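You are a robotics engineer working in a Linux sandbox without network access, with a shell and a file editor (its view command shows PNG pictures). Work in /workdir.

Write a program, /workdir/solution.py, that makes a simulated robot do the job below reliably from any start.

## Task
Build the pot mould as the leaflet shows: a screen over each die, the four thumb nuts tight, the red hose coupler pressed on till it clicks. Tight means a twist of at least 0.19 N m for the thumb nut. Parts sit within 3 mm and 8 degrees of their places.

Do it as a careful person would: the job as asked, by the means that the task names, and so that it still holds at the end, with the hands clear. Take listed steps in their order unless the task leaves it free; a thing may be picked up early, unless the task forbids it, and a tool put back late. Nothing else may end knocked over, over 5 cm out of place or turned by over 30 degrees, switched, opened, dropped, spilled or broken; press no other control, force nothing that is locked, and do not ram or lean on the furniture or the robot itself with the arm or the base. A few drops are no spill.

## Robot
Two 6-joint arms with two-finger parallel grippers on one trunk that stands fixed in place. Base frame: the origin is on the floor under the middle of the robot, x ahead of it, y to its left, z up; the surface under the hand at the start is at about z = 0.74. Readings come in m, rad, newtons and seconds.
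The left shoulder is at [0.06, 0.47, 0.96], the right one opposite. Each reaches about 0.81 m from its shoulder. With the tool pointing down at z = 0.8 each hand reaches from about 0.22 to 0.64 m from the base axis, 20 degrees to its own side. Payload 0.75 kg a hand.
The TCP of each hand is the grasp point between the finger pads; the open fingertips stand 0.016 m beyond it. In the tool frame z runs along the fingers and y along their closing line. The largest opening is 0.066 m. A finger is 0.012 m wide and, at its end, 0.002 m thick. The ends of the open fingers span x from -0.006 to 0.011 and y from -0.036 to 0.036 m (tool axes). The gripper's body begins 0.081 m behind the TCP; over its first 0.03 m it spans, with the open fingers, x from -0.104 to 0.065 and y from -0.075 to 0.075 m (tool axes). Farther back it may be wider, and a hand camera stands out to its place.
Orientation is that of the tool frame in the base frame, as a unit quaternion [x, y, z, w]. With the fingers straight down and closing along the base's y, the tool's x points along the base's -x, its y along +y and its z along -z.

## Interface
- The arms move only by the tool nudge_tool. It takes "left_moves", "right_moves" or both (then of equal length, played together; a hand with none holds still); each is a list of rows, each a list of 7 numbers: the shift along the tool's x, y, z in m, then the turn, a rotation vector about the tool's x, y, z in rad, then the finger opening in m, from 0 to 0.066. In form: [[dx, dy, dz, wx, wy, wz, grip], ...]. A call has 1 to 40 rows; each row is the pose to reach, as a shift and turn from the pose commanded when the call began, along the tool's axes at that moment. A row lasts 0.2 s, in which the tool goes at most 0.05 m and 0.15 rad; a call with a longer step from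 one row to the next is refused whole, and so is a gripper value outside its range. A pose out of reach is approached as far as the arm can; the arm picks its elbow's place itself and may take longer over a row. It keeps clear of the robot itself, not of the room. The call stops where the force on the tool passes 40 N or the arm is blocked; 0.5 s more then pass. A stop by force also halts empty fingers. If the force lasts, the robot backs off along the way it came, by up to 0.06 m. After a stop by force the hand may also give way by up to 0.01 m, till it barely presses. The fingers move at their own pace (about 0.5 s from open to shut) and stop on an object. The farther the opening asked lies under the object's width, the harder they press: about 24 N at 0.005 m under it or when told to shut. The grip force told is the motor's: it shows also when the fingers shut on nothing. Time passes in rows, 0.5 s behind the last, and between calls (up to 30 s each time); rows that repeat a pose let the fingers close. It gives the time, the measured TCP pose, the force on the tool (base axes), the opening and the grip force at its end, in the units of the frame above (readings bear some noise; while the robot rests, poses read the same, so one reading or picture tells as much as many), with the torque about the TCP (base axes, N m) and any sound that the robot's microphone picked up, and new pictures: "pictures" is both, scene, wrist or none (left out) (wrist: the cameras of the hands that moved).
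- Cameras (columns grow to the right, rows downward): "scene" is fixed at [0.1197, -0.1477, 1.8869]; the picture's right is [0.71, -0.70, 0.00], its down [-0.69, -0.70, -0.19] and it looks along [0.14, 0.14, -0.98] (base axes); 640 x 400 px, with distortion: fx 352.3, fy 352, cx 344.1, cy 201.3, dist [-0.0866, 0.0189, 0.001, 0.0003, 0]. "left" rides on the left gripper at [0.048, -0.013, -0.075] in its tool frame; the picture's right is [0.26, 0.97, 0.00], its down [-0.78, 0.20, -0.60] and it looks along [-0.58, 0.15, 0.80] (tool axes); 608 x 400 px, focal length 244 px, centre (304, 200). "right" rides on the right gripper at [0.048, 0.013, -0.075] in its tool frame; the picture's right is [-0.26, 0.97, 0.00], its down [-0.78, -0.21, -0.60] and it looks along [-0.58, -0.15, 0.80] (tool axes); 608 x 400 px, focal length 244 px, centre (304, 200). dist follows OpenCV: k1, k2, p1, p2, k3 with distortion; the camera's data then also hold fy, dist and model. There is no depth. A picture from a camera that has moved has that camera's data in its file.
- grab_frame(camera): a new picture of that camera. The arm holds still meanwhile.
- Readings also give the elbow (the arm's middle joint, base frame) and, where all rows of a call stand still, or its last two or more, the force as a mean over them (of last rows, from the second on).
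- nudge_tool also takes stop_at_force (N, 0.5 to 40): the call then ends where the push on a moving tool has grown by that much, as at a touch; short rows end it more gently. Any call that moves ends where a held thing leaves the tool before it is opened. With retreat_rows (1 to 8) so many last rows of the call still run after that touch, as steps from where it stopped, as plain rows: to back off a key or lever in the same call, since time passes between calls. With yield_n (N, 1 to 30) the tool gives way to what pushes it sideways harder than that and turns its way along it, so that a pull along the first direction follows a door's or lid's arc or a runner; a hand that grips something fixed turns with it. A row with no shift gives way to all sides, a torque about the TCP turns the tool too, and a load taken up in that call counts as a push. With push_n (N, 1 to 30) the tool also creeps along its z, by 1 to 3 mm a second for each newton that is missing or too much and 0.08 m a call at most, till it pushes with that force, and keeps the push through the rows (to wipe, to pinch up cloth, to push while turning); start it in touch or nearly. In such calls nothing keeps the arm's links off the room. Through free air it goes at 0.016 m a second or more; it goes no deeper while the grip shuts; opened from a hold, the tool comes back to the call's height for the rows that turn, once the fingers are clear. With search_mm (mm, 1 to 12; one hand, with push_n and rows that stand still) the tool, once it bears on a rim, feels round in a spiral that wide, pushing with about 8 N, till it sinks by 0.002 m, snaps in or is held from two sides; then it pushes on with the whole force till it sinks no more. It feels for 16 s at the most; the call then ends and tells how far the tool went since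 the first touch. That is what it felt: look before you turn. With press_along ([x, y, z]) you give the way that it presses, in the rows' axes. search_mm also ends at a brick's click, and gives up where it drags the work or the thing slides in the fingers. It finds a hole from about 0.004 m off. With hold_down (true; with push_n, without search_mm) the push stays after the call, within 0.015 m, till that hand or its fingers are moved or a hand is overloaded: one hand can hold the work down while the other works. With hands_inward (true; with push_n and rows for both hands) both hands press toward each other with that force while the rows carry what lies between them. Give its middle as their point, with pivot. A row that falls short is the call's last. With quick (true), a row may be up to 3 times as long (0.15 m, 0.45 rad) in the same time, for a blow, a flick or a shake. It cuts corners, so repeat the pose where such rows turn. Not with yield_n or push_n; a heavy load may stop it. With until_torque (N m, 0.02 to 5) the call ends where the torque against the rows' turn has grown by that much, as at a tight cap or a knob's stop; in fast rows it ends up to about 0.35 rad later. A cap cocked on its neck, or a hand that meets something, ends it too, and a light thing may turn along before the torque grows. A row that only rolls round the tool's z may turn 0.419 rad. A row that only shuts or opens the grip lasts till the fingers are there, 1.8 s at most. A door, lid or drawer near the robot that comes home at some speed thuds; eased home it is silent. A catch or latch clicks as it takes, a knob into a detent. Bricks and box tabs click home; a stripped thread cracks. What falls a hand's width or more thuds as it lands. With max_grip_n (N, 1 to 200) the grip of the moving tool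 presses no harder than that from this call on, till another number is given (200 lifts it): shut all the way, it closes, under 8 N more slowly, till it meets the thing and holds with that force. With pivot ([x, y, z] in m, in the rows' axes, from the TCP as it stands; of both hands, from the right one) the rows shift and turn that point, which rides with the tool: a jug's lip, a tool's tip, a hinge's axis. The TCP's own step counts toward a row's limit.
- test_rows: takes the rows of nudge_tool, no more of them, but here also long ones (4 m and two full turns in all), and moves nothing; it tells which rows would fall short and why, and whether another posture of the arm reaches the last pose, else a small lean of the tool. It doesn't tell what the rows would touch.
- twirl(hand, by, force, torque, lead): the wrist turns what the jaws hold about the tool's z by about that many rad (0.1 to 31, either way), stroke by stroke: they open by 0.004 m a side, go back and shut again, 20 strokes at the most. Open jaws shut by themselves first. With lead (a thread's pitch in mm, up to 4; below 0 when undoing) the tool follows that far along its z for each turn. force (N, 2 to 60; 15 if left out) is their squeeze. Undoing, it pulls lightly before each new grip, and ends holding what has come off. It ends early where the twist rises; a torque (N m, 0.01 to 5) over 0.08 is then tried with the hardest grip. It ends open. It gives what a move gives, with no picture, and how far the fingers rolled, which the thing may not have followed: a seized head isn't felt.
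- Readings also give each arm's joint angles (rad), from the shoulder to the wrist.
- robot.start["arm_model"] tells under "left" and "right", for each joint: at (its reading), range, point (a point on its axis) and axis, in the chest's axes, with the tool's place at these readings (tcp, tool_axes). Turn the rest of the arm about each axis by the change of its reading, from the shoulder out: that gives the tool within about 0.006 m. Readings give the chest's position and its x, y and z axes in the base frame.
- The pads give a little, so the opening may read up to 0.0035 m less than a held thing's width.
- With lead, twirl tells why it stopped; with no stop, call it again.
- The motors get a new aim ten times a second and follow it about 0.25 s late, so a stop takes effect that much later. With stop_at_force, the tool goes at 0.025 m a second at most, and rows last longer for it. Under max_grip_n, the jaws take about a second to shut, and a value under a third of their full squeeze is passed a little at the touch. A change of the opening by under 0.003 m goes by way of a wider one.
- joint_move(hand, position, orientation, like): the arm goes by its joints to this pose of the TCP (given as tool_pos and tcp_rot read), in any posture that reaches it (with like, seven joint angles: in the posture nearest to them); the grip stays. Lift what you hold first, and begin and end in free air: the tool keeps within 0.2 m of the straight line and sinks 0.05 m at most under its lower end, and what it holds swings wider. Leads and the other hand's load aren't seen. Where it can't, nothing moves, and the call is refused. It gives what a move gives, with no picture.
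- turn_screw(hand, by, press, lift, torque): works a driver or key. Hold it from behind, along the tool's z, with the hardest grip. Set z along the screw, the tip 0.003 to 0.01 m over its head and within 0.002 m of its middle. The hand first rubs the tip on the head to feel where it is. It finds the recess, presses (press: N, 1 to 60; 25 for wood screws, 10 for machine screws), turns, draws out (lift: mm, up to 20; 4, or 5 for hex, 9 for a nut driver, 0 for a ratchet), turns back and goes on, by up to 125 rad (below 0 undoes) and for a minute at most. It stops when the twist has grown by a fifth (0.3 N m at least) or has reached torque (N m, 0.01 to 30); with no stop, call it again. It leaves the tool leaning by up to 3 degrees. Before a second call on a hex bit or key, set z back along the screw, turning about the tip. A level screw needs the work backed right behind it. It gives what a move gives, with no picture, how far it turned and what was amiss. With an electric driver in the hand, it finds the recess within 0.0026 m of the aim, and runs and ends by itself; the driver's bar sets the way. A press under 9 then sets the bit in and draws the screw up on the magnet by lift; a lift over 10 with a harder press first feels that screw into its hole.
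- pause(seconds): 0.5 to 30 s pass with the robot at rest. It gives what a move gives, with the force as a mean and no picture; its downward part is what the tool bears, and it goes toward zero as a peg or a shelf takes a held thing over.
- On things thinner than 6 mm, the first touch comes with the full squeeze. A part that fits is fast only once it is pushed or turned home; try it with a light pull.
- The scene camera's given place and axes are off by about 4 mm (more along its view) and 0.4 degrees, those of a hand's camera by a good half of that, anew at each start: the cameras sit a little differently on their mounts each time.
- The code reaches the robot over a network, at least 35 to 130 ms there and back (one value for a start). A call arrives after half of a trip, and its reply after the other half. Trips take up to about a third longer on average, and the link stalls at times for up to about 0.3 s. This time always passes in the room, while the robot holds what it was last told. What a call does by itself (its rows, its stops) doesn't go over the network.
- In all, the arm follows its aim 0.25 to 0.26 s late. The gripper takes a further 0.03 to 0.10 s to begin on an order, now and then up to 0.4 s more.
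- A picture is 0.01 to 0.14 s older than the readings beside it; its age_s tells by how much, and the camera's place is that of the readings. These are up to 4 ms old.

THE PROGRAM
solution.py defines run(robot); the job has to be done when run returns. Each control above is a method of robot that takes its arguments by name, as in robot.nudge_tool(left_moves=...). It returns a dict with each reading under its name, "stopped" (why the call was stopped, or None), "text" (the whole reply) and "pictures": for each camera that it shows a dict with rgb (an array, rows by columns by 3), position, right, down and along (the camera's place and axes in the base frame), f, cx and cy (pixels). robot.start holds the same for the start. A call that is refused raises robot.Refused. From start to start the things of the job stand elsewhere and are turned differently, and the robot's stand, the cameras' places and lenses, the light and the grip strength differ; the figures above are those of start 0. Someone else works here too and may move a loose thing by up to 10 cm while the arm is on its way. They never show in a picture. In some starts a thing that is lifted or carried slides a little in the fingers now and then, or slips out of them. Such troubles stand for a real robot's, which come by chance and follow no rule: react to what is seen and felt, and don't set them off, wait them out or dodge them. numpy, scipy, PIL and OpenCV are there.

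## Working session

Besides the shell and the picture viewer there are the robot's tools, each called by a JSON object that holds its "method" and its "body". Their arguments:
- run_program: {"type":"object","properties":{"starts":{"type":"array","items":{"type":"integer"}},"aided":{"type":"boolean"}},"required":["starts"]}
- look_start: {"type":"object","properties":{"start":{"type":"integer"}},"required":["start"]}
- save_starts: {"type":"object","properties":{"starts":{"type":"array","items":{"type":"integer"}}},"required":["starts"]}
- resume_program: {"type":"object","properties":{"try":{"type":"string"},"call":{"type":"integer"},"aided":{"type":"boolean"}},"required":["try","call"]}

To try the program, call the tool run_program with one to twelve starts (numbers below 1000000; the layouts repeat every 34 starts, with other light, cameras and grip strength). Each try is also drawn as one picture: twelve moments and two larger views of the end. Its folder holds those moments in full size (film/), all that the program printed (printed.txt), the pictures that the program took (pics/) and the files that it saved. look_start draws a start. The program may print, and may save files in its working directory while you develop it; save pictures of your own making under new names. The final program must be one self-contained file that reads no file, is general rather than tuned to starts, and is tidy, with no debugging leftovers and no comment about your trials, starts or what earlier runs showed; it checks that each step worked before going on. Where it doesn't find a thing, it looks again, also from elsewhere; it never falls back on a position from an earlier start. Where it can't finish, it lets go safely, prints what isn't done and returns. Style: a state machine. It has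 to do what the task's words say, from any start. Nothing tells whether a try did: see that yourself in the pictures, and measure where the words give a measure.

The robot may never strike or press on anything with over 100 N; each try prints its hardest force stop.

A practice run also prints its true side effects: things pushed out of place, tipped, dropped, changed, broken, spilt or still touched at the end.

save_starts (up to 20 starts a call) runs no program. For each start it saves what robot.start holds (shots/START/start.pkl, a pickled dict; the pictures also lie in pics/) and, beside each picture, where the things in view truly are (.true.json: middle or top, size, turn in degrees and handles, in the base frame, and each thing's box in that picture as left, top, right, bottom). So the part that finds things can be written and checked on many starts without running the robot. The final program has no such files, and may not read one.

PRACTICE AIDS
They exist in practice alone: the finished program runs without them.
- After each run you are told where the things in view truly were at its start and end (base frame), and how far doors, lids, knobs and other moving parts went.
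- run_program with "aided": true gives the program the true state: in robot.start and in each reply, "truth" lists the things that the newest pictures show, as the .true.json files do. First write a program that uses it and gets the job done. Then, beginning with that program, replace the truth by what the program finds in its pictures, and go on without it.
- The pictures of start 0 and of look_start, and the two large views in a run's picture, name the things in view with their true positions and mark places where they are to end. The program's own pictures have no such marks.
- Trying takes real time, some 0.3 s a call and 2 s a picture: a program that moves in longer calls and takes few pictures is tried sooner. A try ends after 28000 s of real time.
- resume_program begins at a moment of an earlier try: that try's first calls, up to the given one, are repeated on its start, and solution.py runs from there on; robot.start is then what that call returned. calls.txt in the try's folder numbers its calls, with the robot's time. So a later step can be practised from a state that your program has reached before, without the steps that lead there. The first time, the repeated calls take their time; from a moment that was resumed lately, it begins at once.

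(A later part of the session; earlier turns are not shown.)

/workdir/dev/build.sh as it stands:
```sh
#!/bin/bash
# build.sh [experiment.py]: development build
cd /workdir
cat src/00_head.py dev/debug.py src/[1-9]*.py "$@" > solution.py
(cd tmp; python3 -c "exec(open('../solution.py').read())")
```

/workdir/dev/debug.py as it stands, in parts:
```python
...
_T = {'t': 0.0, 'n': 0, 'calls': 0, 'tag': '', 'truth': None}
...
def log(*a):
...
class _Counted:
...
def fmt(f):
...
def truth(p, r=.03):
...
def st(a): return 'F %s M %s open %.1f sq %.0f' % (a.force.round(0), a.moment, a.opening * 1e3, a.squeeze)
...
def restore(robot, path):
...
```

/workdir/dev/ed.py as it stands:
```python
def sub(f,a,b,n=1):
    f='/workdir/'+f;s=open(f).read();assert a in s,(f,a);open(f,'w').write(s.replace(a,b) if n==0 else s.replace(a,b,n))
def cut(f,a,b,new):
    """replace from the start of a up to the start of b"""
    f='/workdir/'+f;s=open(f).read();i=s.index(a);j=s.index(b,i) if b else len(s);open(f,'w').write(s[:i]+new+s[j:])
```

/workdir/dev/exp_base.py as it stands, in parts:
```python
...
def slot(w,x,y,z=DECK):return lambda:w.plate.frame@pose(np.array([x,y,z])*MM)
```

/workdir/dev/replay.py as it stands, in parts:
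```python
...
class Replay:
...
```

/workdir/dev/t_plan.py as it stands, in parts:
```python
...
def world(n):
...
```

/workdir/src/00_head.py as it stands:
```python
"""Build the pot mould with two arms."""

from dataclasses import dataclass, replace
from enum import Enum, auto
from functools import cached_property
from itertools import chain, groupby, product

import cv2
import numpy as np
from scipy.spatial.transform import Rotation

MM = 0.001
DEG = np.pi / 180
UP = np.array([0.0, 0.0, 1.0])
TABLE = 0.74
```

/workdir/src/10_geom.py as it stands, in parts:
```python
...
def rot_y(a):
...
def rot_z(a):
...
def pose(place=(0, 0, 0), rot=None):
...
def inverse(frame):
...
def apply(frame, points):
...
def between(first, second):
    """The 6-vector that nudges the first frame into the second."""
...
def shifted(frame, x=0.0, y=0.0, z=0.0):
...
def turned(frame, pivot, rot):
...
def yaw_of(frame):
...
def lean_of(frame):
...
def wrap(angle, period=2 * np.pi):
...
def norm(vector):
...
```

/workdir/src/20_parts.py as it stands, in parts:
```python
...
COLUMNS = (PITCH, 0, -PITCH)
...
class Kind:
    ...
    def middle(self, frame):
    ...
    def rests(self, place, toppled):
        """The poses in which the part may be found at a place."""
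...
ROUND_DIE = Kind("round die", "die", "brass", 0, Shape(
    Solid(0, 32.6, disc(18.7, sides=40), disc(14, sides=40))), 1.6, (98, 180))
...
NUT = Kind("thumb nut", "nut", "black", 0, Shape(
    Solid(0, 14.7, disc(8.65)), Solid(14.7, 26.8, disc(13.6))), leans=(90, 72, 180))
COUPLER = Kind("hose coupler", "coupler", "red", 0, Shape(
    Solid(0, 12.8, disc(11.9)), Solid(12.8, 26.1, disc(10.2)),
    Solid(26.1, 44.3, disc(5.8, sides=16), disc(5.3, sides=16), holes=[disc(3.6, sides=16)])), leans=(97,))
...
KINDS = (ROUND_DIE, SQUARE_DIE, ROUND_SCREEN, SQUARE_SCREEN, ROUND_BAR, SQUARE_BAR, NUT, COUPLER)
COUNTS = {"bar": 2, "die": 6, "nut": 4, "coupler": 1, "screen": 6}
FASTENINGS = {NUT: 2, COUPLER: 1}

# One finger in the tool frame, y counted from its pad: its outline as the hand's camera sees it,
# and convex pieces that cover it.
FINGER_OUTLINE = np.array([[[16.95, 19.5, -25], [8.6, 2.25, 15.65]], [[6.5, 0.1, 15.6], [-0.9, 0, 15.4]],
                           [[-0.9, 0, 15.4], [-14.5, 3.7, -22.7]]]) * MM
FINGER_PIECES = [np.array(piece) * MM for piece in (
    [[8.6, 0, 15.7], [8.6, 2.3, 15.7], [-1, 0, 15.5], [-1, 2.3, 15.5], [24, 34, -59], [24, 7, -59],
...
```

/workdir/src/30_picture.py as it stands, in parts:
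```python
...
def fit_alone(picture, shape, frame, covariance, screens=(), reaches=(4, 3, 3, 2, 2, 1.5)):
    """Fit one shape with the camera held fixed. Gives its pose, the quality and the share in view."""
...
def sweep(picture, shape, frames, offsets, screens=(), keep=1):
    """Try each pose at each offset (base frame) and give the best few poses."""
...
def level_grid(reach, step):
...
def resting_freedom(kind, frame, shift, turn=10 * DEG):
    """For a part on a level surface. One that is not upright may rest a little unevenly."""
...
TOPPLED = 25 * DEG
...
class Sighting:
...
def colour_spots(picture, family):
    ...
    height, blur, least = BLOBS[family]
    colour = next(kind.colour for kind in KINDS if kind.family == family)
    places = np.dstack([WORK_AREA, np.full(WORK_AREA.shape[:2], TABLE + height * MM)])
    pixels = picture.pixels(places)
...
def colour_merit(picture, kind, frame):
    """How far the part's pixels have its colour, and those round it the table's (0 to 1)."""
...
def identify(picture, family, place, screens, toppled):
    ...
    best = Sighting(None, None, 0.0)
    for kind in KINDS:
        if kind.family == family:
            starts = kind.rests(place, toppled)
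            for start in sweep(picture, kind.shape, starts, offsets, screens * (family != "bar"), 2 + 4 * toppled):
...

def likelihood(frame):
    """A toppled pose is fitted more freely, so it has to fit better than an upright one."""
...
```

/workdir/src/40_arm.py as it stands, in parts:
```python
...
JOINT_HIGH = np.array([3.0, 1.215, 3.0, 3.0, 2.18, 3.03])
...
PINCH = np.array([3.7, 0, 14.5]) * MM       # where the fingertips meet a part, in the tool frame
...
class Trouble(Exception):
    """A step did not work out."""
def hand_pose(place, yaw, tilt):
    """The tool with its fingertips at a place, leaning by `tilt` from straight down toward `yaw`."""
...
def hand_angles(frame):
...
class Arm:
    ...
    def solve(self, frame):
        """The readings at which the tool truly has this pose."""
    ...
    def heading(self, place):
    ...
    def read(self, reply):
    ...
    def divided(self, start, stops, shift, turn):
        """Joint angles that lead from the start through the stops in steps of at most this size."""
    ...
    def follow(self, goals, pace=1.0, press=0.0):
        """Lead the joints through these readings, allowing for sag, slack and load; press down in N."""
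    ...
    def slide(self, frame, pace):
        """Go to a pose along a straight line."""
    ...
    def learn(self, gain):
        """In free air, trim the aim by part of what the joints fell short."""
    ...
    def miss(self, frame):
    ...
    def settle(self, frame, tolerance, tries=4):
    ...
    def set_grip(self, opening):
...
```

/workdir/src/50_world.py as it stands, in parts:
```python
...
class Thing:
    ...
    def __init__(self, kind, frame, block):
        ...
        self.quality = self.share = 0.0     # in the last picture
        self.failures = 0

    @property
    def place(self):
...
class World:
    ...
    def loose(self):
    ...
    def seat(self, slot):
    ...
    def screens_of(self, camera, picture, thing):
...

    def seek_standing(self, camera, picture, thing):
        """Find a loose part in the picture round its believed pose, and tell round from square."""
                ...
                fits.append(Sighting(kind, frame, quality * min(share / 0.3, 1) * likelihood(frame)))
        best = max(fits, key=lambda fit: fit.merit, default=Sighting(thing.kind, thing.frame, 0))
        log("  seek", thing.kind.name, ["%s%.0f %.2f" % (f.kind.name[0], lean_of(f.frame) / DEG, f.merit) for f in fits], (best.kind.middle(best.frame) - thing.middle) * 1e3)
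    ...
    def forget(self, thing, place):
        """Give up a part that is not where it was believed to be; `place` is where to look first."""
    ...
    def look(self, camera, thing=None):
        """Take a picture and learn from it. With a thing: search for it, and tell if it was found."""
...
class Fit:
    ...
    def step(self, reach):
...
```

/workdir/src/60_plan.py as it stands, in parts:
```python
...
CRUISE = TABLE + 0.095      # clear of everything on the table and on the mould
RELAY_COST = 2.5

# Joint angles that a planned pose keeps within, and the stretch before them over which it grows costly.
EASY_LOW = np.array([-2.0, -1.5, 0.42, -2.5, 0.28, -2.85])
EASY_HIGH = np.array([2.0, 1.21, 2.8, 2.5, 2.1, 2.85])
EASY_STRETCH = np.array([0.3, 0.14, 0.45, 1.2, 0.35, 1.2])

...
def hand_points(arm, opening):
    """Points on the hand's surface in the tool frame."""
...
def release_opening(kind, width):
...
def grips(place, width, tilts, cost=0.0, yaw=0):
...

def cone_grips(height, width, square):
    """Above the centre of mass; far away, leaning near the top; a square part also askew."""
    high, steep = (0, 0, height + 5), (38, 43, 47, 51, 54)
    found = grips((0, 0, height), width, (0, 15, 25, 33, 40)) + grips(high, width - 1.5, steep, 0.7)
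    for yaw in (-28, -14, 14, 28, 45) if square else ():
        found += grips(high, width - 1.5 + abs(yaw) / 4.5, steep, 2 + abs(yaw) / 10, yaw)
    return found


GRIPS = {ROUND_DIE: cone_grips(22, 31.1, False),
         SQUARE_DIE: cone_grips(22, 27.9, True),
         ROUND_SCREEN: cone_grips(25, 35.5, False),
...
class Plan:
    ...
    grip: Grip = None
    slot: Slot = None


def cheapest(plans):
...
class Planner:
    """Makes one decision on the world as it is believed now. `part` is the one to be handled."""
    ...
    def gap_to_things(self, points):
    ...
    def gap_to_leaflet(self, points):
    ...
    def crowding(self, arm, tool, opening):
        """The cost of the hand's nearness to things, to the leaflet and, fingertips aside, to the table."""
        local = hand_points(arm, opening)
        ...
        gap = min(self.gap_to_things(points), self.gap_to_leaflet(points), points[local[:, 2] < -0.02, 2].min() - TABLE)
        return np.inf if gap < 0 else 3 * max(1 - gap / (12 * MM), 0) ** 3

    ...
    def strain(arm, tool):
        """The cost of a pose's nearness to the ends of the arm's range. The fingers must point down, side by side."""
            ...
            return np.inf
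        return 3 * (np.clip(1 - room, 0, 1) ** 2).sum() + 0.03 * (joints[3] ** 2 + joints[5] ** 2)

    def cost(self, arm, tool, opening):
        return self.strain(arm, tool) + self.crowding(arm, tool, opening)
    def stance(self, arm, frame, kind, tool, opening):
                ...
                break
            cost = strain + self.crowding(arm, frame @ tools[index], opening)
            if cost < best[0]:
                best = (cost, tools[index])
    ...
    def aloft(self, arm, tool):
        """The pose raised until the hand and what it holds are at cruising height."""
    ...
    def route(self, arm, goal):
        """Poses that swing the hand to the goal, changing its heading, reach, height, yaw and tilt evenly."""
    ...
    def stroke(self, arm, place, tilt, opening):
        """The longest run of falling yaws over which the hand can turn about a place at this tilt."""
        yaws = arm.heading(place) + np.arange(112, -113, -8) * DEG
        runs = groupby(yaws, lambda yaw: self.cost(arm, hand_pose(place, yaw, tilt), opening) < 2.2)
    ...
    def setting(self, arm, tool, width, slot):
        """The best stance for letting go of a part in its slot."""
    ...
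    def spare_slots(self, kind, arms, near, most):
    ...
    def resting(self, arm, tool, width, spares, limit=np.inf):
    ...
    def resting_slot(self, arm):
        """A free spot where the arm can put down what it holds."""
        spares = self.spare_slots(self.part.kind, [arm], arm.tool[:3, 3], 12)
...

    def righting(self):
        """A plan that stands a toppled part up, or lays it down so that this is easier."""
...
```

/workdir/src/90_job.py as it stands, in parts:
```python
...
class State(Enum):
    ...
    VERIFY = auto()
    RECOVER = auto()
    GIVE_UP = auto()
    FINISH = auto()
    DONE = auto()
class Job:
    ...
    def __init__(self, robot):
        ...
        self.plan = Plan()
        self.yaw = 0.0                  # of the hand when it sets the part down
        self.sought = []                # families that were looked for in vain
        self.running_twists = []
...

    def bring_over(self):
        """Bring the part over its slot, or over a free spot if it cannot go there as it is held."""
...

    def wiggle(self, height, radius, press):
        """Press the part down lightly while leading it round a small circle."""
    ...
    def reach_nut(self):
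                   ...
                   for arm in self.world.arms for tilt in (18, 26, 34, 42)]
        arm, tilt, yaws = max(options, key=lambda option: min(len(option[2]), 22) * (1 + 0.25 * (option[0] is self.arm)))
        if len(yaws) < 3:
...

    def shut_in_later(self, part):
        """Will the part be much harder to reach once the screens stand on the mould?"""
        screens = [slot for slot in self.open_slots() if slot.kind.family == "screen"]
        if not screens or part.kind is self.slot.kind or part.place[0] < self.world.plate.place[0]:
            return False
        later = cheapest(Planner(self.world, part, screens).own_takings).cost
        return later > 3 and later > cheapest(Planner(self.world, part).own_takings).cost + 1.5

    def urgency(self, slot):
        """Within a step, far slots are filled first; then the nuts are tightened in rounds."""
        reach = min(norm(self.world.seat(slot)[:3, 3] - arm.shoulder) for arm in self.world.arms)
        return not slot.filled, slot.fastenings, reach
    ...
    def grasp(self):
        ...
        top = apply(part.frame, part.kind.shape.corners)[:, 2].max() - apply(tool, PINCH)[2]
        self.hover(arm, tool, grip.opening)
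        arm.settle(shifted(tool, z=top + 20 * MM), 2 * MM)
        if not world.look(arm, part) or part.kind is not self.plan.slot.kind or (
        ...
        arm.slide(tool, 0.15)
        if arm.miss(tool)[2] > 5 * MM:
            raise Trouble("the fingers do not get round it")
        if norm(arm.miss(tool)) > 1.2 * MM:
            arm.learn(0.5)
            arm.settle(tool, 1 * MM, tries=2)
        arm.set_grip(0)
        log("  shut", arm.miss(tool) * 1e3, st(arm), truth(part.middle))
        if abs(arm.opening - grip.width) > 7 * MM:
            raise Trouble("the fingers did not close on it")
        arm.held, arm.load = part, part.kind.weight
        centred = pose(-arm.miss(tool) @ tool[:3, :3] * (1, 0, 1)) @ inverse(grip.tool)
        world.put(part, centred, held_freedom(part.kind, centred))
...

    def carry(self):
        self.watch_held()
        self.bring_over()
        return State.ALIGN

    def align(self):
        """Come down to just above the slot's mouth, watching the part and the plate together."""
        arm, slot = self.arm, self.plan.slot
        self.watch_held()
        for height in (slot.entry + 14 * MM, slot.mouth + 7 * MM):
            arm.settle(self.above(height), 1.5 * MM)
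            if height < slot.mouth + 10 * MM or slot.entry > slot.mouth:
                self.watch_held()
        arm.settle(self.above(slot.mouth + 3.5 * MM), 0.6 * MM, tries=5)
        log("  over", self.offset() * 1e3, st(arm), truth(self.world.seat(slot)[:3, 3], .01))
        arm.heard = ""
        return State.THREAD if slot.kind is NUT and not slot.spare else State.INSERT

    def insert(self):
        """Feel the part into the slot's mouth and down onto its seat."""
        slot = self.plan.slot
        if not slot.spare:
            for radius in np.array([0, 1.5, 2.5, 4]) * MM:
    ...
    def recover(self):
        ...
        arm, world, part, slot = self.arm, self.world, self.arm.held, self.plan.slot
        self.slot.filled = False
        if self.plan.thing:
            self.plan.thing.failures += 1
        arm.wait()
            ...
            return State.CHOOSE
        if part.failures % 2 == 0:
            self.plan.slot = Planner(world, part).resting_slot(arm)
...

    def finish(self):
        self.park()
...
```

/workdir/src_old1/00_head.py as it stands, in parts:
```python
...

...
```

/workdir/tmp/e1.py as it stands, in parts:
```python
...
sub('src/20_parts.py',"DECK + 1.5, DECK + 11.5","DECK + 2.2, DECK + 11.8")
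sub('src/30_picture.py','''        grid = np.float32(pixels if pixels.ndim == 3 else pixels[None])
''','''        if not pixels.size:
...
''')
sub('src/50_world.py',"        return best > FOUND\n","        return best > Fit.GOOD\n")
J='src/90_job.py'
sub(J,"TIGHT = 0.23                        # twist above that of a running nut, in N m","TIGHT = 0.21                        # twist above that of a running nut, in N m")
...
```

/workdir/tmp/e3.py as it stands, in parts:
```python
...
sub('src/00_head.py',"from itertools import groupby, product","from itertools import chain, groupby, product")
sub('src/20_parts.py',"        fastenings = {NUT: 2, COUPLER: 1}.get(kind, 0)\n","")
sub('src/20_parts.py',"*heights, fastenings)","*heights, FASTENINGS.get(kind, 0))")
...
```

```bash
cd /workdir && cp -r src src_old3 && export OMP_NUM_THREADS=1 && for x in "13 455" "23 1213"; do set -- $x; awk -v c=$2 '$1=="A"{b=$0} $1=="R"{if($NF>=c-1&&$NF<=c)print b"\n"$0}' runs/020_start$1/trace.txt | cut -c1-120; done; PYTHONPATH=dev python3 - <<'E'
from ed import *
f='src/20_parts.py'
sub(f,'''FASTENINGS = {NUT: 2, COUPLER: 1}
''','''FASTENINGS = {NUT: 2, COUPLER: 1}


def kinds_of(family):
    return [kind for kind in KINDS if kind.family == family]

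''')
f='src/30_picture.py'
sub(f,'''    colour = next(kind.colour for kind in KINDS if kind.family == family)
''','''    colour = kinds_of(family)[0].colour
''')
cut(f,'''    for kind in KINDS:
        if kind.family == family:
            starts = kind.rests''','''def likelihood''','''    for kind in kinds_of(family):
        starts = kind.rests(place, toppled)
        starts = sweep(picture, kind.shape, starts, offsets, screens * (family != "bar"), 2 + 4 * toppled)
        for start in with_lookalikes(kind, starts):
            frame, quality, share = fit_alone(picture, kind.shape, start, resting_freedom(kind, start, 5 * MM), screens)
            merit = quality * min(share / 0.6, 1) * colour_merit(picture, kind, frame) * likelihood(frame)
            if merit > best.merit:
                best = Sighting(kind, frame, merit)
    return best


def with_lookalikes(kind, frames):
    """These poses, and for a bar also those one window farther along, which fit nearly as well."""
    shifts = COLUMNS if kind.family == "bar" else [0]
    return [frame @ pose((0, shift * MM, 0)) for frame, shift in product(frames, shifts)]


''')
f='src/50_world.py'
sub(f,"        self.failures = 0\n","        self.failures = 0\n        self.misgrasps = []                 # the tool's poses at which taking it has failed\n")
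cut(f,"    def seek_standing","        best = max(fits, key=lambda fit: fit.merit, default=Sighting(thing.kind",'''    def credit(self, thing, kind):
        """How readily the part is taken to be of this kind, by what is known of it and of the others."""
        others = sum(other.kind is kind and other.slot is not None for other in self.things)
        if others >= COUNTS[kind.family] / len(kinds_of(kind.family)):
            return 0.0
        return 0.9 if thing.sure and kind is not thing.kind else 1.0

    def seek_standing(self, camera, picture, thing):
        """Find a loose part in the picture round its believed pose, and tell round from square."""
        screens, fits = self.screens_of(camera, picture, thing), []
        ground = np.r_[thing.middle[:2], apply(thing.frame, thing.kind.shape.corners)[:, 2].min()]
        for kind in kinds_of(thing.kind.family):
            yaws = range(-4, 5) if kind.folds == 2 else range(-45, 45, 9) if kind.folds else [0]
            starts = [turned(thing.frame, thing.middle, rot_z(yaw * DEG)) for yaw in yaws]
            if lean_of(thing.frame) > TOPPLED or kind.leans and kind.family in self.traces and not thing.sure:
                starts += kind.rests(ground, toppled=True)
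            offsets, keep = level_grid(15 * MM, 1.25 * MM), 2 + len(starts) // 12
            for start in with_lookalikes(kind, sweep(picture, kind.shape, starts, offsets, screens, keep)):
                frame, quality, share = fit_alone(
                    picture, kind.shape, start, resting_freedom(kind, start, 8 * MM), screens)
                merit = quality * min(share / 0.3, 1) * likelihood(frame) * self.credit(thing, kind)
                fits.append(Sighting(kind, frame, merit))
''')
f='src/60_plan.py'
sub(f,"RELAY_COST = 2.5\n","STAND_EDGE, STAND_TOP = 0.19, 0.84      # the robot keeps its hands out of the room behind and below these\nRELAY_COST = 2.5\n")
cut(f,'''        """The cost of the hand's nearness to things''',"        return np.inf if gap < 0 else",'''        """The cost of the hand's nearness to things, the leaflet, the stand and, fingertips aside, the table."""
        local = hand_points(arm, opening)
        points = apply(tool, local)
        gap = min(self.gap_to_things(points), self.gap_to_leaflet(points),
                  np.maximum(points[:, 0] - STAND_EDGE, points[:, 2] - STAND_TOP).min(),
                  points[local[:, 2] < -0.02, 2].min() - TABLE)
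''')
sub(f,'''            cost = strain + self.crowding(arm, frame @ tools[index], opening)
''','''            cost = strain + self.crowding(arm, frame @ tools[index], opening) + self.distrust(frame @ tools[index])
''')
sub(f,'''    def cost(self, arm, tool, opening):''','''    def distrust(self, tool):
        """The cost of a pose's nearness to those at which taking the part has failed."""
        steps = [between(tool, other) for other in self.part.misgrasps]
        return sum(3 * np.exp(-(norm(step[:3]) / 0.03) ** 2 - (norm(step[3:]) / 0.4) ** 2) for step in steps)

    def cost(self, arm, tool, opening):''')
sub(f,"np.arange(112, -113, -8) * DEG","np.arange(112, -113, -7) * DEG")
f='src/90_job.py'
sub(f,"min(len(option[2]), 22)","min(len(option[2]), 25)")
cut(f,"    def shut_in_later","    def urgency",'''    def shut_in_later(self, part):
        """Will the part be much harder to reach once all that comes before it stands on the mould?"""
        slots = self.open_slots()
        last = max((index for index, slot in enumerate(slots) if slot.kind is part.kind), default=-1)
        if last < 0 or part.place[0] < self.world.plate.place[0]:
            return False
        earlier = slots[:last + (sum(slot.kind is part.kind for slot in slots) > 1)]
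        later = cheapest(Planner(self.world, part, earlier).own_takings).cost
        return later > 3 and later > cheapest(Planner(self.world, part).own_takings).cost + 1.5

''')
sub(f,'''        self.hover(arm, tool, grip.opening)
        arm.settle(shifted(tool, z=top + 20 * MM), 2 * MM)''','''        part.misgrasps.append(tool)
        self.hover(arm, tool, grip.opening)
        arm.settle(shifted(tool, z=top + 20 * MM), 2 * MM)''')
sub(f,'''        if arm.miss(tool)[2] > 5 * MM:
            raise Trouble("the fingers do not get round it")
        if norm(arm.miss(tool)) > 1.2 * MM:
            arm.learn(0.5)
            arm.settle(tool, 1 * MM, tries=2)
''','''        if norm(arm.miss(tool)) > 1.2 * MM:
            arm.settle(tool, 1 * MM, tries=3)
        if arm.miss(tool)[2] > 5 * MM:
            raise Trouble("the fingers do not get round it")
''')
sub(f,'''        arm.held, arm.load = part, part.kind.weight
''','''        arm.held, arm.load, part.misgrasps = part, part.kind.weight, []
''')
E
dev/build.sh
```

```text
A left -1.04122 0.88625 0.96759 0.01623 0.97696 -0.04843
R left -1.04551 0.92257 0.98959 0.01586 0.97681 -0.051 0.8 -0.8 -1.6 0.03 0.01 0.01 0.0519 0.0 454
A left -1.04214 0.94376 0.98271 0.01835 0.93803 -0.05182
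R left -1.04546 0.94753 0.99498 0.01588 0.93516 -0.051 -0.4 -0.7 0.7 0.04 0.07 0.05 0.0519 0.1 455
A right 0.4051 1.10359 0.66927 0.36805 0.91035 -0.844
R right 0.40205 1.13 0.68271 0.36314 0.90933 -0.845 -0.4 0.2 -0.6 -0.05 0.03 -0.01 0.0436 0.0 1212
A right 0.40346 1.14658 0.66569 0.37419 0.88342 -0.85501
R right 0.40178 1.14838 0.68614 0.36714 0.87602 -0.855 0.4 0.3 1.0 -0.01 -0.01 -0.01 0.0436 0.1 1213
```

```bash
cd /workdir && export OMP_NUM_THREADS=1 && PYTHONPATH=dev python3 - <<'E'
from ed import *
f='src/90_job.py'
sub(f,'''        if norm(arm.miss(tool)) > 1.2 * MM:
            arm.settle(tool, 1 * MM, tries=3)
''','''        if norm(arm.miss(tool)) > 1.2 * MM and arm.miss(tool)[2] < 8 * MM:
            arm.learn(0.5)
            arm.settle(tool, 1 * MM, tries=3)
''')
E
cat > dev/t1.py <<'E'
exec(open('/workdir/dev/replay.py').read())
for run in ('019','020'):
  r=Replay(run,20,45);w=r.w;a=w.arms[0]
  for t in w.things:t.misgrasps=[]
  t=min(w.loose(),key=lambda t:norm(t.place-(.7,.1,.74)));print(t.kind.name,fmt(t.frame),a.heading(t.place)/DEG)
  t.frame=pose(t.place,rot_z(14.7*DEG))
  p=Planner(w,t)
  for skew in (-45,-35,-28,-20,-14,0):
    for h,deep in ((27,0),(27,4),(27,8),(24,6)):
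        out=[]
        for tilt in (43,47,51,54,57):
            tool=t.frame@hand_pose(np.r_[deep*rot_z(skew*DEG)[:2,0],h]*MM,skew*DEG,tilt*DEG);q=a.solve(tool)
            out.append('%.3f/%.2f/%.2f c%.1f'%(q[1],q[2],q[4],p.crowding(a,tool,.05)))
        if run=='020' or (h,deep)==(27,0):print(skew,h,deep,*out,sep='  ')
E
python3 dev/t1.py | cut -c1-200; python3 dev/show.py tmp/m.png 2 0.6 0 runs/020_start20/v0249_l.jpg runs/020_start20/v0244_l.jpg
```

```text
square die (708.9 105.5 740.0 y14.9 l0.0) -29.324357865861042
-45  27  0  1.278/0.51/0.61 c0.0  1.212/0.68/0.44 c0.5  1.176/0.79/0.29 cinf  1.160/0.86/0.19 cinf  1.151/0.91/0.10 cinf
-35  27  0  1.302/0.46/0.66 c0.0  1.227/0.65/0.48 c0.5  1.189/0.76/0.35 cinf  1.173/0.83/0.27 cinf  1.163/0.88/0.21 cinf
-28  27  0  1.397/0.27/0.79 c0.0  1.268/0.56/0.58 c0.5  1.223/0.69/0.46 cinf  1.203/0.77/0.39 cinf  1.192/0.82/0.34 cinf
-20  27  0  1.430/0.14/0.89 c0.0  1.397/0.30/0.78 c0.5  1.299/0.54/0.63 cinf  1.270/0.63/0.56 cinf  1.254/0.69/0.52 cinf
-14  27  0  1.429/0.09/0.95 c0.0  1.447/0.14/0.89 c0.5  1.466/0.19/0.84 cinf  1.372/0.42/0.73 cinf  1.338/0.52/0.67 cinf
0  27  0  1.426/-0.09/1.11 c0.0  1.443/-0.05/1.08 c0.5  1.461/-0.01/1.04 cinf  1.475/0.01/1.02 cinf  1.490/0.03/1.01 cinf
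square die (709.9 105.9 740.0 y15.2 l0.0) -29.25757412426883
-45  27  0  1.279/0.50/0.62 c0.0  1.212/0.68/0.44 c0.5  1.176/0.79/0.29 cinf  1.161/0.86/0.19 cinf  1.151/0.91/0.10 cinf
-45  27  4  1.332/0.40/0.67 c0.0  1.242/0.62/0.47 c0.5  1.199/0.74/0.32 cinf  1.181/0.81/0.21 cinf  1.170/0.87/0.12 cinf
-45  27  8  1.431/0.19/0.77 c0.0  1.276/0.55/0.51 c0.5  1.224/0.69/0.34 cinf  1.202/0.77/0.24 cinf  1.189/0.83/0.14 cinf
-45  24  6  1.385/0.30/0.71 c0.0  1.265/0.58/0.49 c1.6  1.218/0.71/0.33 cinf  1.198/0.79/0.22 cinf  1.187/0.85/0.12 cinf
-35  27  0  1.303/0.46/0.66 c0.0  1.228/0.64/0.49 c0.5  1.190/0.76/0.35 cinf  1.173/0.83/0.27 cinf  1.164/0.88/0.21 cinf
-35  27  4  1.373/0.31/0.73 c0.0  1.259/0.58/0.52 c0.5  1.213/0.71/0.37 cinf  1.194/0.79/0.28 cinf  1.182/0.84/0.22 cinf
-35  27  8  1.431/0.18/0.79 c0.0  1.296/0.50/0.55 c0.5  1.240/0.66/0.40 cinf  1.216/0.74/0.30 cinf  1.202/0.80/0.23 cinf
-35  24  6  1.436/0.19/0.78 c0.0  1.284/0.54/0.53 c1.6  1.233/0.68/0.38 cinf  1.212/0.76/0.29 cinf  1.199/0.82/0.22 cinf
-28  27  0  1.399/0.26/0.80 c0.0  1.269/0.56/0.58 c0.5  1.223/0.69/0.46 cinf  1.204/0.76/0.39 cinf  1.193/0.82/0.34 cinf
-28  27  4  1.430/0.17/0.83 c0.0  1.307/0.48/0.62 c0.5  1.249/0.64/0.48 cinf  1.226/0.72/0.41 cinf  1.213/0.78/0.35 cinf
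-28  27  8  1.430/0.15/0.83 c0.0  1.361/0.37/0.67 c0.5  1.279/0.58/0.50 cinf  1.251/0.67/0.42 cinf  1.234/0.73/0.36 cinf
-28  24  6  1.435/0.16/0.82 c0.0  1.339/0.43/0.64 c1.6  1.271/0.61/0.49 cinf  1.245/0.69/0.41 cinf  1.230/0.75/0.36 cinf
-20  27  0  1.430/0.14/0.89 c0.0  1.398/0.30/0.78 c0.5  1.299/0.54/0.63 cinf  1.271/0.63/0.56 cinf  1.255/0.69/0.52 cinf
-20  27  4  1.429/0.12/0.89 c0.0  1.448/0.18/0.82 c0.5  1.337/0.46/0.66 cinf  1.299/0.57/0.58 cinf  1.278/0.64/0.53 cinf
-20  27  8  1.429/0.09/0.89 c0.0  1.447/0.15/0.82 c0.5  1.393/0.34/0.70 cinf  1.332/0.50/0.60 cinf  1.305/0.59/0.54 cinf
-20  24  6  1.434/0.11/0.88 c0.0  1.452/0.16/0.82 c1.6  1.371/0.40/0.67 cinf  1.323/0.53/0.59 cinf  1.299/0.61/0.54 cinf
-14  27  0  1.429/0.09/0.95 c0.0  1.447/0.14/0.89 c0.5  1.466/0.19/0.84 cinf  1.372/0.42/0.73 cinf  1.338/0.52/0.67 cinf
-14  27  4  1.428/0.06/0.95 c0.0  1.446/0.12/0.89 c0.5  1.466/0.17/0.84 cinf  1.445/0.27/0.78 cinf  1.374/0.44/0.69 cinf
-14  27  8  1.428/0.04/0.95 c0.0  1.446/0.10/0.89 c0.5  1.465/0.15/0.84 cinf  1.480/0.18/0.80 cinf  1.429/0.33/0.72 cinf
-14  24  6  1.433/0.05/0.94 c0.0  1.451/0.11/0.89 c1.6  1.470/0.15/0.83 cinf  1.486/0.19/0.80 cinf  1.409/0.38/0.71 cinf
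0  27  0  1.426/-0.09/1.11 c0.0  1.443/-0.04/1.07 c0.5  1.461/-0.01/1.04 cinf  1.476/0.01/1.02 cinf  1.491/0.03/1.01 cinf
0  27  4  1.426/-0.10/1.11 c0.0  1.443/-0.06/1.07 c0.5  1.461/-0.03/1.04 cinf  1.475/-0.00/1.02 cinf  1.490/0.02/1.00 cinf
0  27  8  1.425/-0.12/1.10 c0.0  1.442/-0.08/1.07 c0.5  1.460/-0.04/1.04 cinf  1.475/-0.02/1.02 cinf  1.490/0.00/1.00 cinf
0  24  6  1.430/-0.11/1.10 c0.0  1.447/-0.07/1.07 c1.6  1.465/-0.04/1.04 cinf  1.480/-0.01/1.02 cinf  1.495/0.01/1.00 cinf
```

```bash
cd /workdir && export OMP_NUM_THREADS=1 && cat > dev/t1.py <<'E'
exec(open('/workdir/dev/replay.py').read())
for run in ('020',):
  r=Replay(run,20,45);w=r.w;a=w.arms[0]
  for t in w.things:t.misgrasps=[]
  t=min(w.loose(),key=lambda t:norm(t.place-(.7,.1,.74)));print(t.kind.name,fmt(t.frame),a.heading(t.place)/DEG,fmt(w.leaflet),fmt(w.plate.frame))
  t.frame=pose(t.place,rot_z(14.7*DEG))
  p=Planner(w,t)
  for skew in (-45,-52,-58,-64,-70):
    for h,deep in ((27,0),(27,5)):
        out=[]
        for tilt in (49,51,54,57,60):
            tool=t.frame@hand_pose(np.r_[deep*rot_z(skew*DEG)[:2,0],h]*MM,skew*DEG,tilt*DEG);q=a.solve(tool);P=apply(tool,hand_points(a,.05))
            out.append('%.3f/%.2f/%.2f g%3.0f l%3.0f'%(q[1],q[2],q[4],p.gap_to_things(P)*1e3,p.gap_to_leaflet(P)*1e3))
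        print(skew,h,deep,*out,sep='  ')
  P=hand_points(a,.05);tool=t.frame@hand_pose(np.r_[0,0,27]*MM,-52*DEG,54*DEG)
  g=np.array([p.gap_to_things(apply(tool,x[None])) for x in P]);k=np.argsort(g)[:6];print(np.c_[P[k],apply(inverse(w.plate.frame)@tool,P[k]),g[k]]*1e3)
E
python3 dev/t1.py | cut -c1-200
```

```text
square die (709.9 105.9 740.0 y15.2 l0.0) -29.25757412426883 (755.8 182.3 740.0 y-0.2 l0.0) (552.6 31.0 740.0 y0.2 l0.0)
-45  27  0  1.192/0.74/0.37 g  2 l 36  1.176/0.79/0.29 g -2 l 36  1.161/0.86/0.19 g -7 l 36  1.151/0.91/0.10 g-10 l 36  1.148/0.95/0.03 g-13 l 36
-45  27  5  1.224/0.67/0.40 g  2 l 32  1.205/0.73/0.32 g -2 l 32  1.186/0.80/0.22 g -6 l 32  1.175/0.86/0.12 g -8 l 32  1.169/0.91/0.04 g-12 l 32
-52  27  0  1.205/0.71/0.41 g  2 l 33  1.188/0.77/0.34 g -2 l 33  1.172/0.83/0.26 g -6 l 34  1.162/0.89/0.20 g -8 l 33  1.158/0.93/0.17 g-11 l 33
-52  27  5  1.238/0.64/0.44 g  2 l 30  1.218/0.70/0.37 g -2 l 30  1.198/0.78/0.28 g -2 l 30  1.186/0.84/0.21 g -8 l 30  1.180/0.88/0.17 g -9 l 30
-58  27  0  1.232/0.65/0.49 g  2 l 32  1.214/0.71/0.43 g -1 l 32  1.196/0.78/0.36 g -2 l 32  1.185/0.84/0.31 g -6 l 31  1.180/0.88/0.29 g -6 l 31
-58  27  5  1.269/0.58/0.52 g  3 l 29  1.246/0.65/0.46 g  3 l 29  1.223/0.72/0.38 g -2 l 28  1.210/0.79/0.32 g -3 l 28  1.203/0.83/0.29 g -7 l 28
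-64  27  0  1.282/0.55/0.60 g  5 l 30  1.259/0.62/0.55 g  4 l 30  1.236/0.70/0.48 g  1 l 30  1.223/0.76/0.44 g  1 l 30  1.217/0.81/0.42 g  1 l 29
-64  27  5  1.331/0.45/0.64 g  8 l 27  1.297/0.54/0.58 g  4 l 27  1.267/0.63/0.50 g  3 l 27  1.250/0.70/0.45 g  2 l 27  1.241/0.75/0.42 g  2 l 27
-70  27  0  1.395/0.32/0.77 g 10 l 28  1.341/0.45/0.69 g 10 l 28  1.303/0.56/0.62 g 10 l 28  1.283/0.63/0.58 g  9 l 28  1.273/0.69/0.55 g  8 l 28
-70  27  5  1.457/0.18/0.82 g 11 l 26  1.422/0.29/0.75 g 10 l 26  1.346/0.47/0.65 g 10 l 26  1.317/0.56/0.59 g  9 l 25  1.302/0.63/0.56 g  9 l 25
[[ 66.   -26.   -66.    61.18 115.62  23.91  -5.92]
 [ 66.   -26.   -75.    55.41 120.06  29.21  -1.89]
 [ 66.   -17.   -75.    60.89 127.19  29.21  -1.89]
 [ 66.    -9.   -75.    65.77 133.53  29.21  -1.33]
 [ 66.   -17.   -66.    66.67 122.75  23.91  -0.43]
 [ 57.   -26.   -66.    65.38 112.39  31.2    0.1 ]]
```

```bash
cd /workdir && ls runs/020_start20/job02* && cat > dev/exp10.py <<'E'


def run(robot):
    robot=_Counted(robot);j=restore(robot,'/workdir/runs/020_start20/job0241.pkl');w=j.world
    for t in w.things:t.misgrasps=[]
    t=min(w.loose(),key=lambda t:norm(t.place-(.7,.1,.74)));a=w.arms[0]
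    G=lambda:t.frame@pose(rot=rot_z(-yaw_of(t.frame)+wrap(yaw_of(t.frame),np.pi/2)))@hand_pose(np.r_[DEEP*rot_z(SKEW*DEG)[:2,0],H]*MM,SKEW*DEG,TILT*DEG)
    j.hover(a,G(),.05);w.look(a,t);a.settle(shifted(G(),z=.025),2*MM);w.look(a,t)
    a.settle(shifted(G(),z=.012),1*MM);a.slide(G(),.15);a.learn(.5);a.settle(G(),.7*MM);w.look(a,t)
    print(a.solve(G()).round(3).tolist(),a.joints.round(3).tolist(),a.aim.round(3).tolist(),between(G(),a.tool)*1e3,st(a))
    if FORCE:robot.nudge_tool(left_moves=[[0,0,0,0,0,0,a.grip]],max_grip_n=FORCE)
    a.set_grip(0);print(st(a));w.look(a);print(truth(t.place,.08))
    if a.opening>.01:
        robot.nudge_tool(left_moves=[[0,0,0,0,0,0,a.grip]],max_grip_n=200);a.set_grip(0);print(st(a));w.look(a)
        a.slide(shifted(a.tool,z=.03),.3);print(st(a));w.look(a);print(truth(t.place,.08))
DEEP,SKEW,H,TILT,FORCE=3.5,-45,27,49,0
E
dev/build.sh dev/exp10.py
```

```text
runs/020_start20/job0203.pkl
runs/020_start20/job0217.pkl
runs/020_start20/job0240.pkl
runs/020_start20/job0255.pkl
runs/020_start20/job0258.pkl
runs/020_start20/job0261.pkl
runs/020_start20/job0262.pkl
runs/020_start20/job0265.pkl
runs/020_start20/job0268.pkl
runs/020_start20/job0271.pkl
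runs/020_start20/job0274.pkl
runs/020_start20/job0277.pkl
runs/020_start20/job0280.pkl
runs/020_start20/job0283.pkl
runs/020_start20/job0286.pkl
runs/020_start20/job0289.pkl
runs/020_start20/job0292.pkl
runs/020_start20/job0295.pkl
runs/020_start20/job0298.pkl
```

```bash
cd /workdir && sed -i 's/job0241/job0240/' dev/exp10.py && dev/build.sh dev/exp10.py
```

```text
(no output)
```

{"method": "resume_program", "body": {"try": "020_start20", "call": 240, "aided": true}}

```text
start 20: the program ran to its end; ended at 354 s after 24 calls; force stops 0; side effects: pm square die0 is still touched; picture: runs/022_start20/film.png
truly, at the start (base frame, m): round die middle [0.365, 0.397, 0.757], turned 152.0 degrees; round screen middle [0.474, -0.346, 0.758], turned 38.0 degrees; round die middle [0.382, 0.305, 0.757], turned -19.0 degrees; round screen middle [0.412, -0.06, 0.758], turned 116.0 degrees; round die middle [0.496, 0.304, 0.757], turned -79.0 degrees; round screen middle [0.494, -0.166, 0.758], turned -6.0 degrees; round-hole clamp bar middle [0.568, 0.382, 0.745], turned -87.0 degrees; square die middle [0.701, 0.104, 0.757], turned 105.0 degrees; square screen middle [0.385, -0.29, 0.758], turned -140.0 degrees; square die middle [0.454, 0.505, 0.757], turned -55.0 degrees; square screen middle [0.481, -0.245, 0.758], turned 122.0 degrees; square die middle [0.398, 0.077, 0.757], turned -38.0 degrees; square screen middle [0.446, -0.429, 0.758], turned 23.0 degrees; square-hole clamp bar middle [0.652, -0.276, 0.745], turned 44.0 degrees; thumb nut middle [0.494, 0.366, 0.754], turned 28.0 degrees; thumb nut middle [0.644, 0.259, 0.754], turned -51.0 degrees
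truly, at the end (base frame, m): round die middle [0.577, 0.09, 0.789], turned -163.0 degrees; round screen middle [0.474, -0.346, 0.758], turned 38.0 degrees; round die middle [0.577, 0.03, 0.789], turned 26.0 degrees; round screen middle [0.412, -0.06, 0.758], turned 116.0 degrees; round die middle [0.577, -0.03, 0.789], turned -36.0 degrees; round screen middle [0.494, -0.166, 0.758], turned -6.0 degrees; round-hole clamp bar middle [0.568, 0.382, 0.745], turned -87.0 degrees; square die middle [0.698, 0.105, 0.78], turned 104.0 degrees; square screen middle [0.385, -0.29, 0.758], turned -140.0 degrees; square die middle [0.513, 0.031, 0.789], turned 0.0 degrees; square screen middle [0.481, -0.245, 0.758], turned 122.0 degrees; square die middle [0.513, -0.03, 0.789], turned -89.0 degrees; square screen middle [0.446, -0.429, 0.758], turned 23.0 degrees; square-hole clamp bar middle [0.652, -0.276, 0.745], turned 44.0 degrees; thumb nut middle [0.494, 0.366, 0.754], turned 28.0 degrees; thumb nut middle [0.644, 0.259, 0.754], turned -51.0 degrees
[-0.512, 1.198, 0.723, -0.046, 0.371, 0.043] [-0.512, 1.199, 0.721, -0.042, 0.372, 0.042] [-0.512, 1.154, 0.708, -0.045, 0.363, 0.038] [-0.25  0.46  0.12 -1.62 -0.46  2.8 ] F [0. 0. 0.] M [ 0.03  0.03 -0.03] open 50.3 sq 0
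F [ 2. -1.  1.] M [ 0.03  0.03 -0.03] open 37.5 sq 33
[('square die', [0.701, 0.105, 0.757], 104.0, 0, [0.74, 0.774])]
F [ 2.  0. -1.] M [ 0.    0.04 -0.02] open 36.9 sq 33
F [ 5. -4. -3.] M [ 0.    0.   -0.01] open 35.2 sq 33
[('square die', [0.698, 0.105, 0.78], 104.0, 1, [0.763, 0.798])]
```

```bash
cd /workdir && sed -i 's/^DEEP,.*/DEEP,SKEW,H,TILT,FORCE=9,-45,25,49,0/' dev/exp10.py && dev/build.sh dev/exp10.py; python3 - <<'E'
import cv2,glob,numpy as np
f=sorted(glob.glob('/workdir/runs/022_start20/v*.jpg'))[-4:]
cv2.imwrite('/workdir/tmp/m.png',np.hstack([cv2.imread(x)[60:460,420:840] for x in f]))
E
```

```text
(no output)
```

{"method": "resume_program", "body": {"try": "020_start20", "call": 240, "aided": true}}

```text
start 20: the program ran to its end; ended at 356 s after 26 calls; force stops 0; side effects: pm square die0 is still touched; picture: runs/023_start20/film.png
truly, at the start (base frame, m): round die middle [0.365, 0.397, 0.757], turned 152.0 degrees; round screen middle [0.474, -0.346, 0.758], turned 38.0 degrees; round die middle [0.382, 0.305, 0.757], turned -19.0 degrees; round screen middle [0.412, -0.06, 0.758], turned 116.0 degrees; round die middle [0.496, 0.304, 0.757], turned -79.0 degrees; round screen middle [0.494, -0.166, 0.758], turned -6.0 degrees; round-hole clamp bar middle [0.568, 0.382, 0.745], turned -87.0 degrees; square die middle [0.701, 0.104, 0.757], turned 105.0 degrees; square screen middle [0.385, -0.29, 0.758], turned -140.0 degrees; square die middle [0.454, 0.505, 0.757], turned -55.0 degrees; square screen middle [0.481, -0.245, 0.758], turned 122.0 degrees; square die middle [0.398, 0.077, 0.757], turned -38.0 degrees; square screen middle [0.446, -0.429, 0.758], turned 23.0 degrees; square-hole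 clamp bar middle [0.652, -0.276, 0.745], turned 44.0 degrees; thumb nut middle [0.494, 0.366, 0.754], turned 28.0 degrees; thumb nut middle [0.644, 0.259, 0.754], turned -51.0 degrees
truly, at the end (base frame, m): round die middle [0.577, 0.09, 0.789], turned -163.0 degrees; round screen middle [0.474, -0.346, 0.758], turned 38.0 degrees; round die middle [0.577, 0.03, 0.789], turned 26.0 degrees; round screen middle [0.412, -0.06, 0.758], turned 116.0 degrees; round die middle [0.577, -0.03, 0.789], turned -36.0 degrees; round screen middle [0.494, -0.166, 0.758], turned -6.0 degrees; round-hole clamp bar middle [0.568, 0.382, 0.745], turned -87.0 degrees; square die middle [0.697, 0.107, 0.768], turned 104.0 degrees; square screen middle [0.385, -0.29, 0.758], turned -140.0 degrees; square die middle [0.513, 0.031, 0.789], turned 0.0 degrees; square screen middle [0.481, -0.245, 0.758], turned 122.0 degrees; square die middle [0.513, -0.03, 0.789], turned -89.0 degrees; square screen middle [0.446, -0.429, 0.758], turned 23.0 degrees; square-hole clamp bar middle [0.652, -0.276, 0.745], turned 44.0 degrees; thumb nut middle [0.494, 0.366, 0.754], turned 28.0 degrees; thumb nut middle [0.644, 0.259, 0.754], turned -51.0 degrees
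[-0.513, 1.24, 0.643, -0.043, 0.409, 0.039] [-0.513, 1.232, 0.641, -0.045, 0.415, 0.044] [-0.513, 1.215, 0.63, -0.033, 0.406, 0.035] [-5.13 -0.74 -2.96  1.55 -4.07  3.82] F [-5.  2.  1.] M [-0.03 -0.03  0.04] open 49.6 sq 0
F [-5.  2.  0.] M [-0.03 -0.01  0.02] open 34.7 sq 33
[('square die', [0.702, 0.105, 0.757], 104.0, 0, [0.74, 0.774])]
F [-4.  2.  1.] M [-0.02  0.01 -0.05] open 34.7 sq 33
F [ 5. -2. -2.] M [ 0.   -0.04 -0.02] open 34.7 sq 33
[('square die', [0.697, 0.107, 0.768], 104.0, 1, [0.75, 0.785])]
```

View /workdir/tmp/m.png

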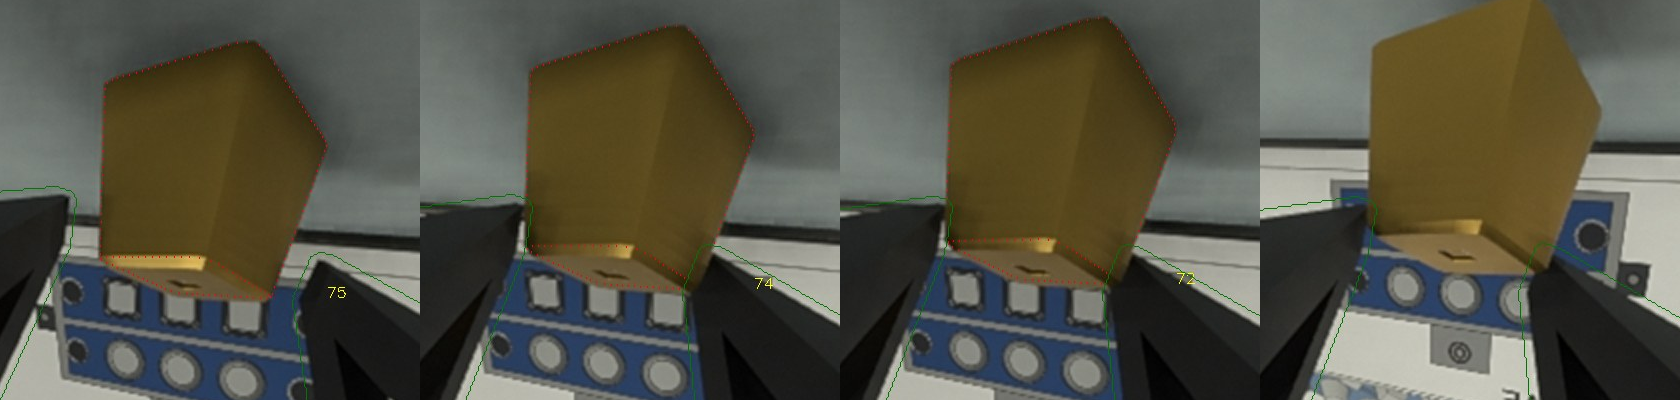

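```bash
cd /workdir && export OMP_NUM_THREADS=1 && PYTHONPATH=dev python3 - <<'E'
from ed import *
f='src/60_plan.py'
cut(f,"def cone_grips","GRIPS = {ROUND_DIE",'''def cone_grips(height, width, square):
    """Above the centre of mass; far away, leaning near the top; a square part also askew, past its corners."""
    steep = (38, 43, 46, 49, 52, 55)
    found = grips((0, 0, height), width, (0, 15, 25, 33, 40)) + grips((0, 0, height + 5), width - 1.5, steep, 0.7)
    for yaw, (depth, cost) in product((-28, -14, 14, 28, 45) * square, ((8, 2), (5, 6))):
        place = rot_z(yaw * DEG) @ (depth, 0, height + 5)
        found += grips(place, width - 1.5 + abs(yaw) / 4.5, steep, cost + abs(yaw) / 10, yaw)
    return found


''')
sub(f,"[2.0, 1.21, 2.8,","[2.0, 1.24, 2.8,")
sub(f,"[0.3, 0.14, 0.45,","[0.3, 0.17, 0.45,")
sub(f,'''        return 3 * (np.clip(1 - room, 0, 1) ** 2).sum() + 0.03 * (joints[3] ** 2 + joints[5] ** 2)
''','''        hanging = max(joints[1] + 0.015 - JOINT_HIGH[1], 0)     # only its sag takes the shoulder so far
        return 3 * (np.clip(1 - room, 0, 1) ** 2).sum() + 0.03 * (joints[3] ** 2 + joints[5] ** 2) + 150 * hanging
''')
cut(f,'''        """A free spot where the arm can put down what it holds."""''',"    def righting",'''        """A free spot where the arm can put down what it holds, if there is one."""
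        spares = self.spare_slots(self.part.kind, [arm], arm.tool[:3, 3], 12)
        return self.resting(arm, inverse(self.part.frame), arm.opening, spares).slot

''')
f='src/90_job.py'
sub(f,"    RECOVER = auto()\n","    RECOVER = auto()\n    PUT_BACK = auto()\n")
sub(f,"        self.yaw = 0.0                  # of the hand when it sets the part down\n","        self.origin = None              # the tool's pose when it took the part\n        self.yaw = 0.0                  # of the hand when it sets the part down\n")
cut(f,"    def bring_over","    def wiggle","")
cut(f,"    def carry(self):","    def align",'''    def carry(self):
        """Bring the part over its slot, or over a free spot if it cannot go there as it is held."""
        self.watch_held()
        arm, part = self.arm, self.arm.held
        planner, slot = Planner(self.world, part), self.plan.slot
        cost, tool = planner.setting(arm, inverse(part.frame), arm.opening, slot)
        if cost == np.inf or self.plan.setbacks > 1:
            slot = planner.resting_slot(arm)
            if not slot:
                return State.PUT_BACK
            self.plan.slot = slot
            cost, tool = planner.setting(arm, inverse(part.frame), arm.opening, slot)
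        tool = self.world.seat(slot) @ tool
        self.yaw, tilt = hand_angles(tool)
        if part.kind is NUT and not slot.spare:
            stroke = planner.stroke(arm, apply(tool, PINCH), tilt, release_opening(NUT, arm.opening))
            self.yaw = stroke[len(stroke) // 6] if stroke else self.yaw
        log("  carry cost %.1f yaw %.0f tilt %.0f" % (cost, self.yaw / DEG, tilt / DEG), arm.solve(self.above(0)), st(arm))
        self.travel(self.above(0))
        return State.ALIGN

''')
sub(f,'''        self.slot.filled = False
        if self.plan.thing:''','''        self.slot.filled = False
        self.plan.setbacks += 1
        if self.plan.thing:''')
cut(f,"        if part.failures % 2 == 0:","    def finish",'''        return State.CARRY if self.plan.setbacks < 4 else State.PUT_BACK

    def put_back(self):
        """Lay the held part back where it was taken, to be found anew."""
        arm, part = self.arm, self.arm.held
        self.travel(self.origin)
        arm.slide(self.origin, 0.15)
        self.let_go(arm.tool @ part.frame)
        self.world.forget(part, part.middle)
        return State.CHOOSE

    def give_up(self):
        """Put back what the hand holds, and open it."""
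        arm = self.arm
        if arm.held and arm.opening > 5 * MM:
            self.put_back()
        elif arm.grip == 0:
            arm.set_grip(arm.opening + 10 * MM)
        return State.FINISH

''')
f='src/60_plan.py'
sub(f,"    slot: Slot = None\n","    slot: Slot = None\n    setbacks: int = 0\n")
E
cat > dev/exp11.py <<'E'


class Exp(Job):
    def carry(s):
        arm, part = s.arm, s.arm.held
        if not s.plan.slot.spare and s.slot not in s.dropped:
            s.dropped.append(s.slot)
            if s.rng.random() < {'nut': .7, 'coupler': 1, 'bar': .3}.get(part.kind.family, .35):
                if s.rng.random() < .35:
                    p = Planner(s.world, part); c, tool = p.setting(arm, inverse(part.frame), arm.opening, s.slot)
                    R = p.route(arm, p.aloft(arm, s.world.seat(s.slot) @ tool))
                    Q = arm.divided(arm.joints, [arm.solve(f) for f in R], .02, .1)
                    arm.follow(Q[:1 + int(len(Q) * s.rng.uniform(.2, .8))], .7)
                elif part.kind.family != 'bar':
                    for k in range(9):
                        t = arm.tool @ turned(np.eye(4), PINCH, rot_y(s.rng.choice([-1, 1]) * s.rng.uniform(15, 45) * DEG))
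                        if Planner.strain(arm, t) < 3: arm.slide(t, .5); break
                arm.set_grip(arm.opening + .012); arm.set_grip(0)
                log('DROP', part.kind.name, apply(inverse(s.world.plate.frame) @ arm.tool, PINCH))
                s.slot.tries -= 1
                return State.RECOVER
        return super().carry()
    def screw(s):
        s.slot.fastenings = 0
        return State.RELEASE
    def nut_height(s): return 0.0
def run(robot):
    robot=_Counted(robot);j=Exp(robot);j.dropped=[];_T['limit']=2200
    j.rng=np.random.default_rng(int(robot.start['left_tool_pos'][0]*1e4))
    j.run()
E
dev/build.sh dev/exp11.py; (timeout 500 python3 dev/t_plan.py 20 16 18 | cut -c1-300)& timeout 500 python3 dev/t_plan.py 10 6 19| cut -c1-300; wait
```

```text
10 [0.54 0.03] 24s RELAY-rbar:l8.0/t30/o30/w14 rbar:l4.2/t44/o0/w57 RELAY-sbar:r8.1/t45/o30/w19 sbar:l1.8/t33/o15/w57
6 [ 0.49 -0.07] 15s RELAY-rbar:l3.4/t25/o15/w57 rbar:r0.4/t15/o15/w57 sbar:r1.3/t15/o0/w57 RELAY-tnut:l7.9/t43 ?
19 [0.49 0.09] 21s rbar:l0.4/t15/o0/w57 sbar:r1.9/t33/o15/w57 RELAY-tnut:r5.7/t30
20 [0.55 0.03] 38s RELAY-sdie:l21.2/t49 rscreen:r2.9/t46 rbar:l5.9/t44/o28/w57 sbar:r3.4/t40/o15/w57 ? hcoupler:l5.1/t44/o0/w11
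16 [0.55 0.02] 38s rbar:l6.9/t48/o28/w57 RELAY-sbar:r6.5/t38/o30/w19 sbar:l1.7/t33/o0/w57 RELAY-hcoupler:r7.4/t40/o0/w20 hcoupler:l3.5/t48/o0/w11
18 [0.55 0.03] 32s rbar:l6.8/t48/o28/w57 sbar:r2.2/t40/o15/w57 tnut:l5.1/t43 ? hcoupler:l3.8/t48/o0/w11
```

```bash
cd /workdir && PYTHONPATH=dev python3 - <<'E'
from ed import *
f='src/90_job.py'
sub(f,"        arm.held, arm.load, part.misgrasps = part, part.kind.weight, []\n","        arm.held, arm.load = part, part.kind.weight\n        part.misgrasps, self.origin = [], tool\n")
E
dev/build.sh dev/exp11.py
```

```text
(no output)
```

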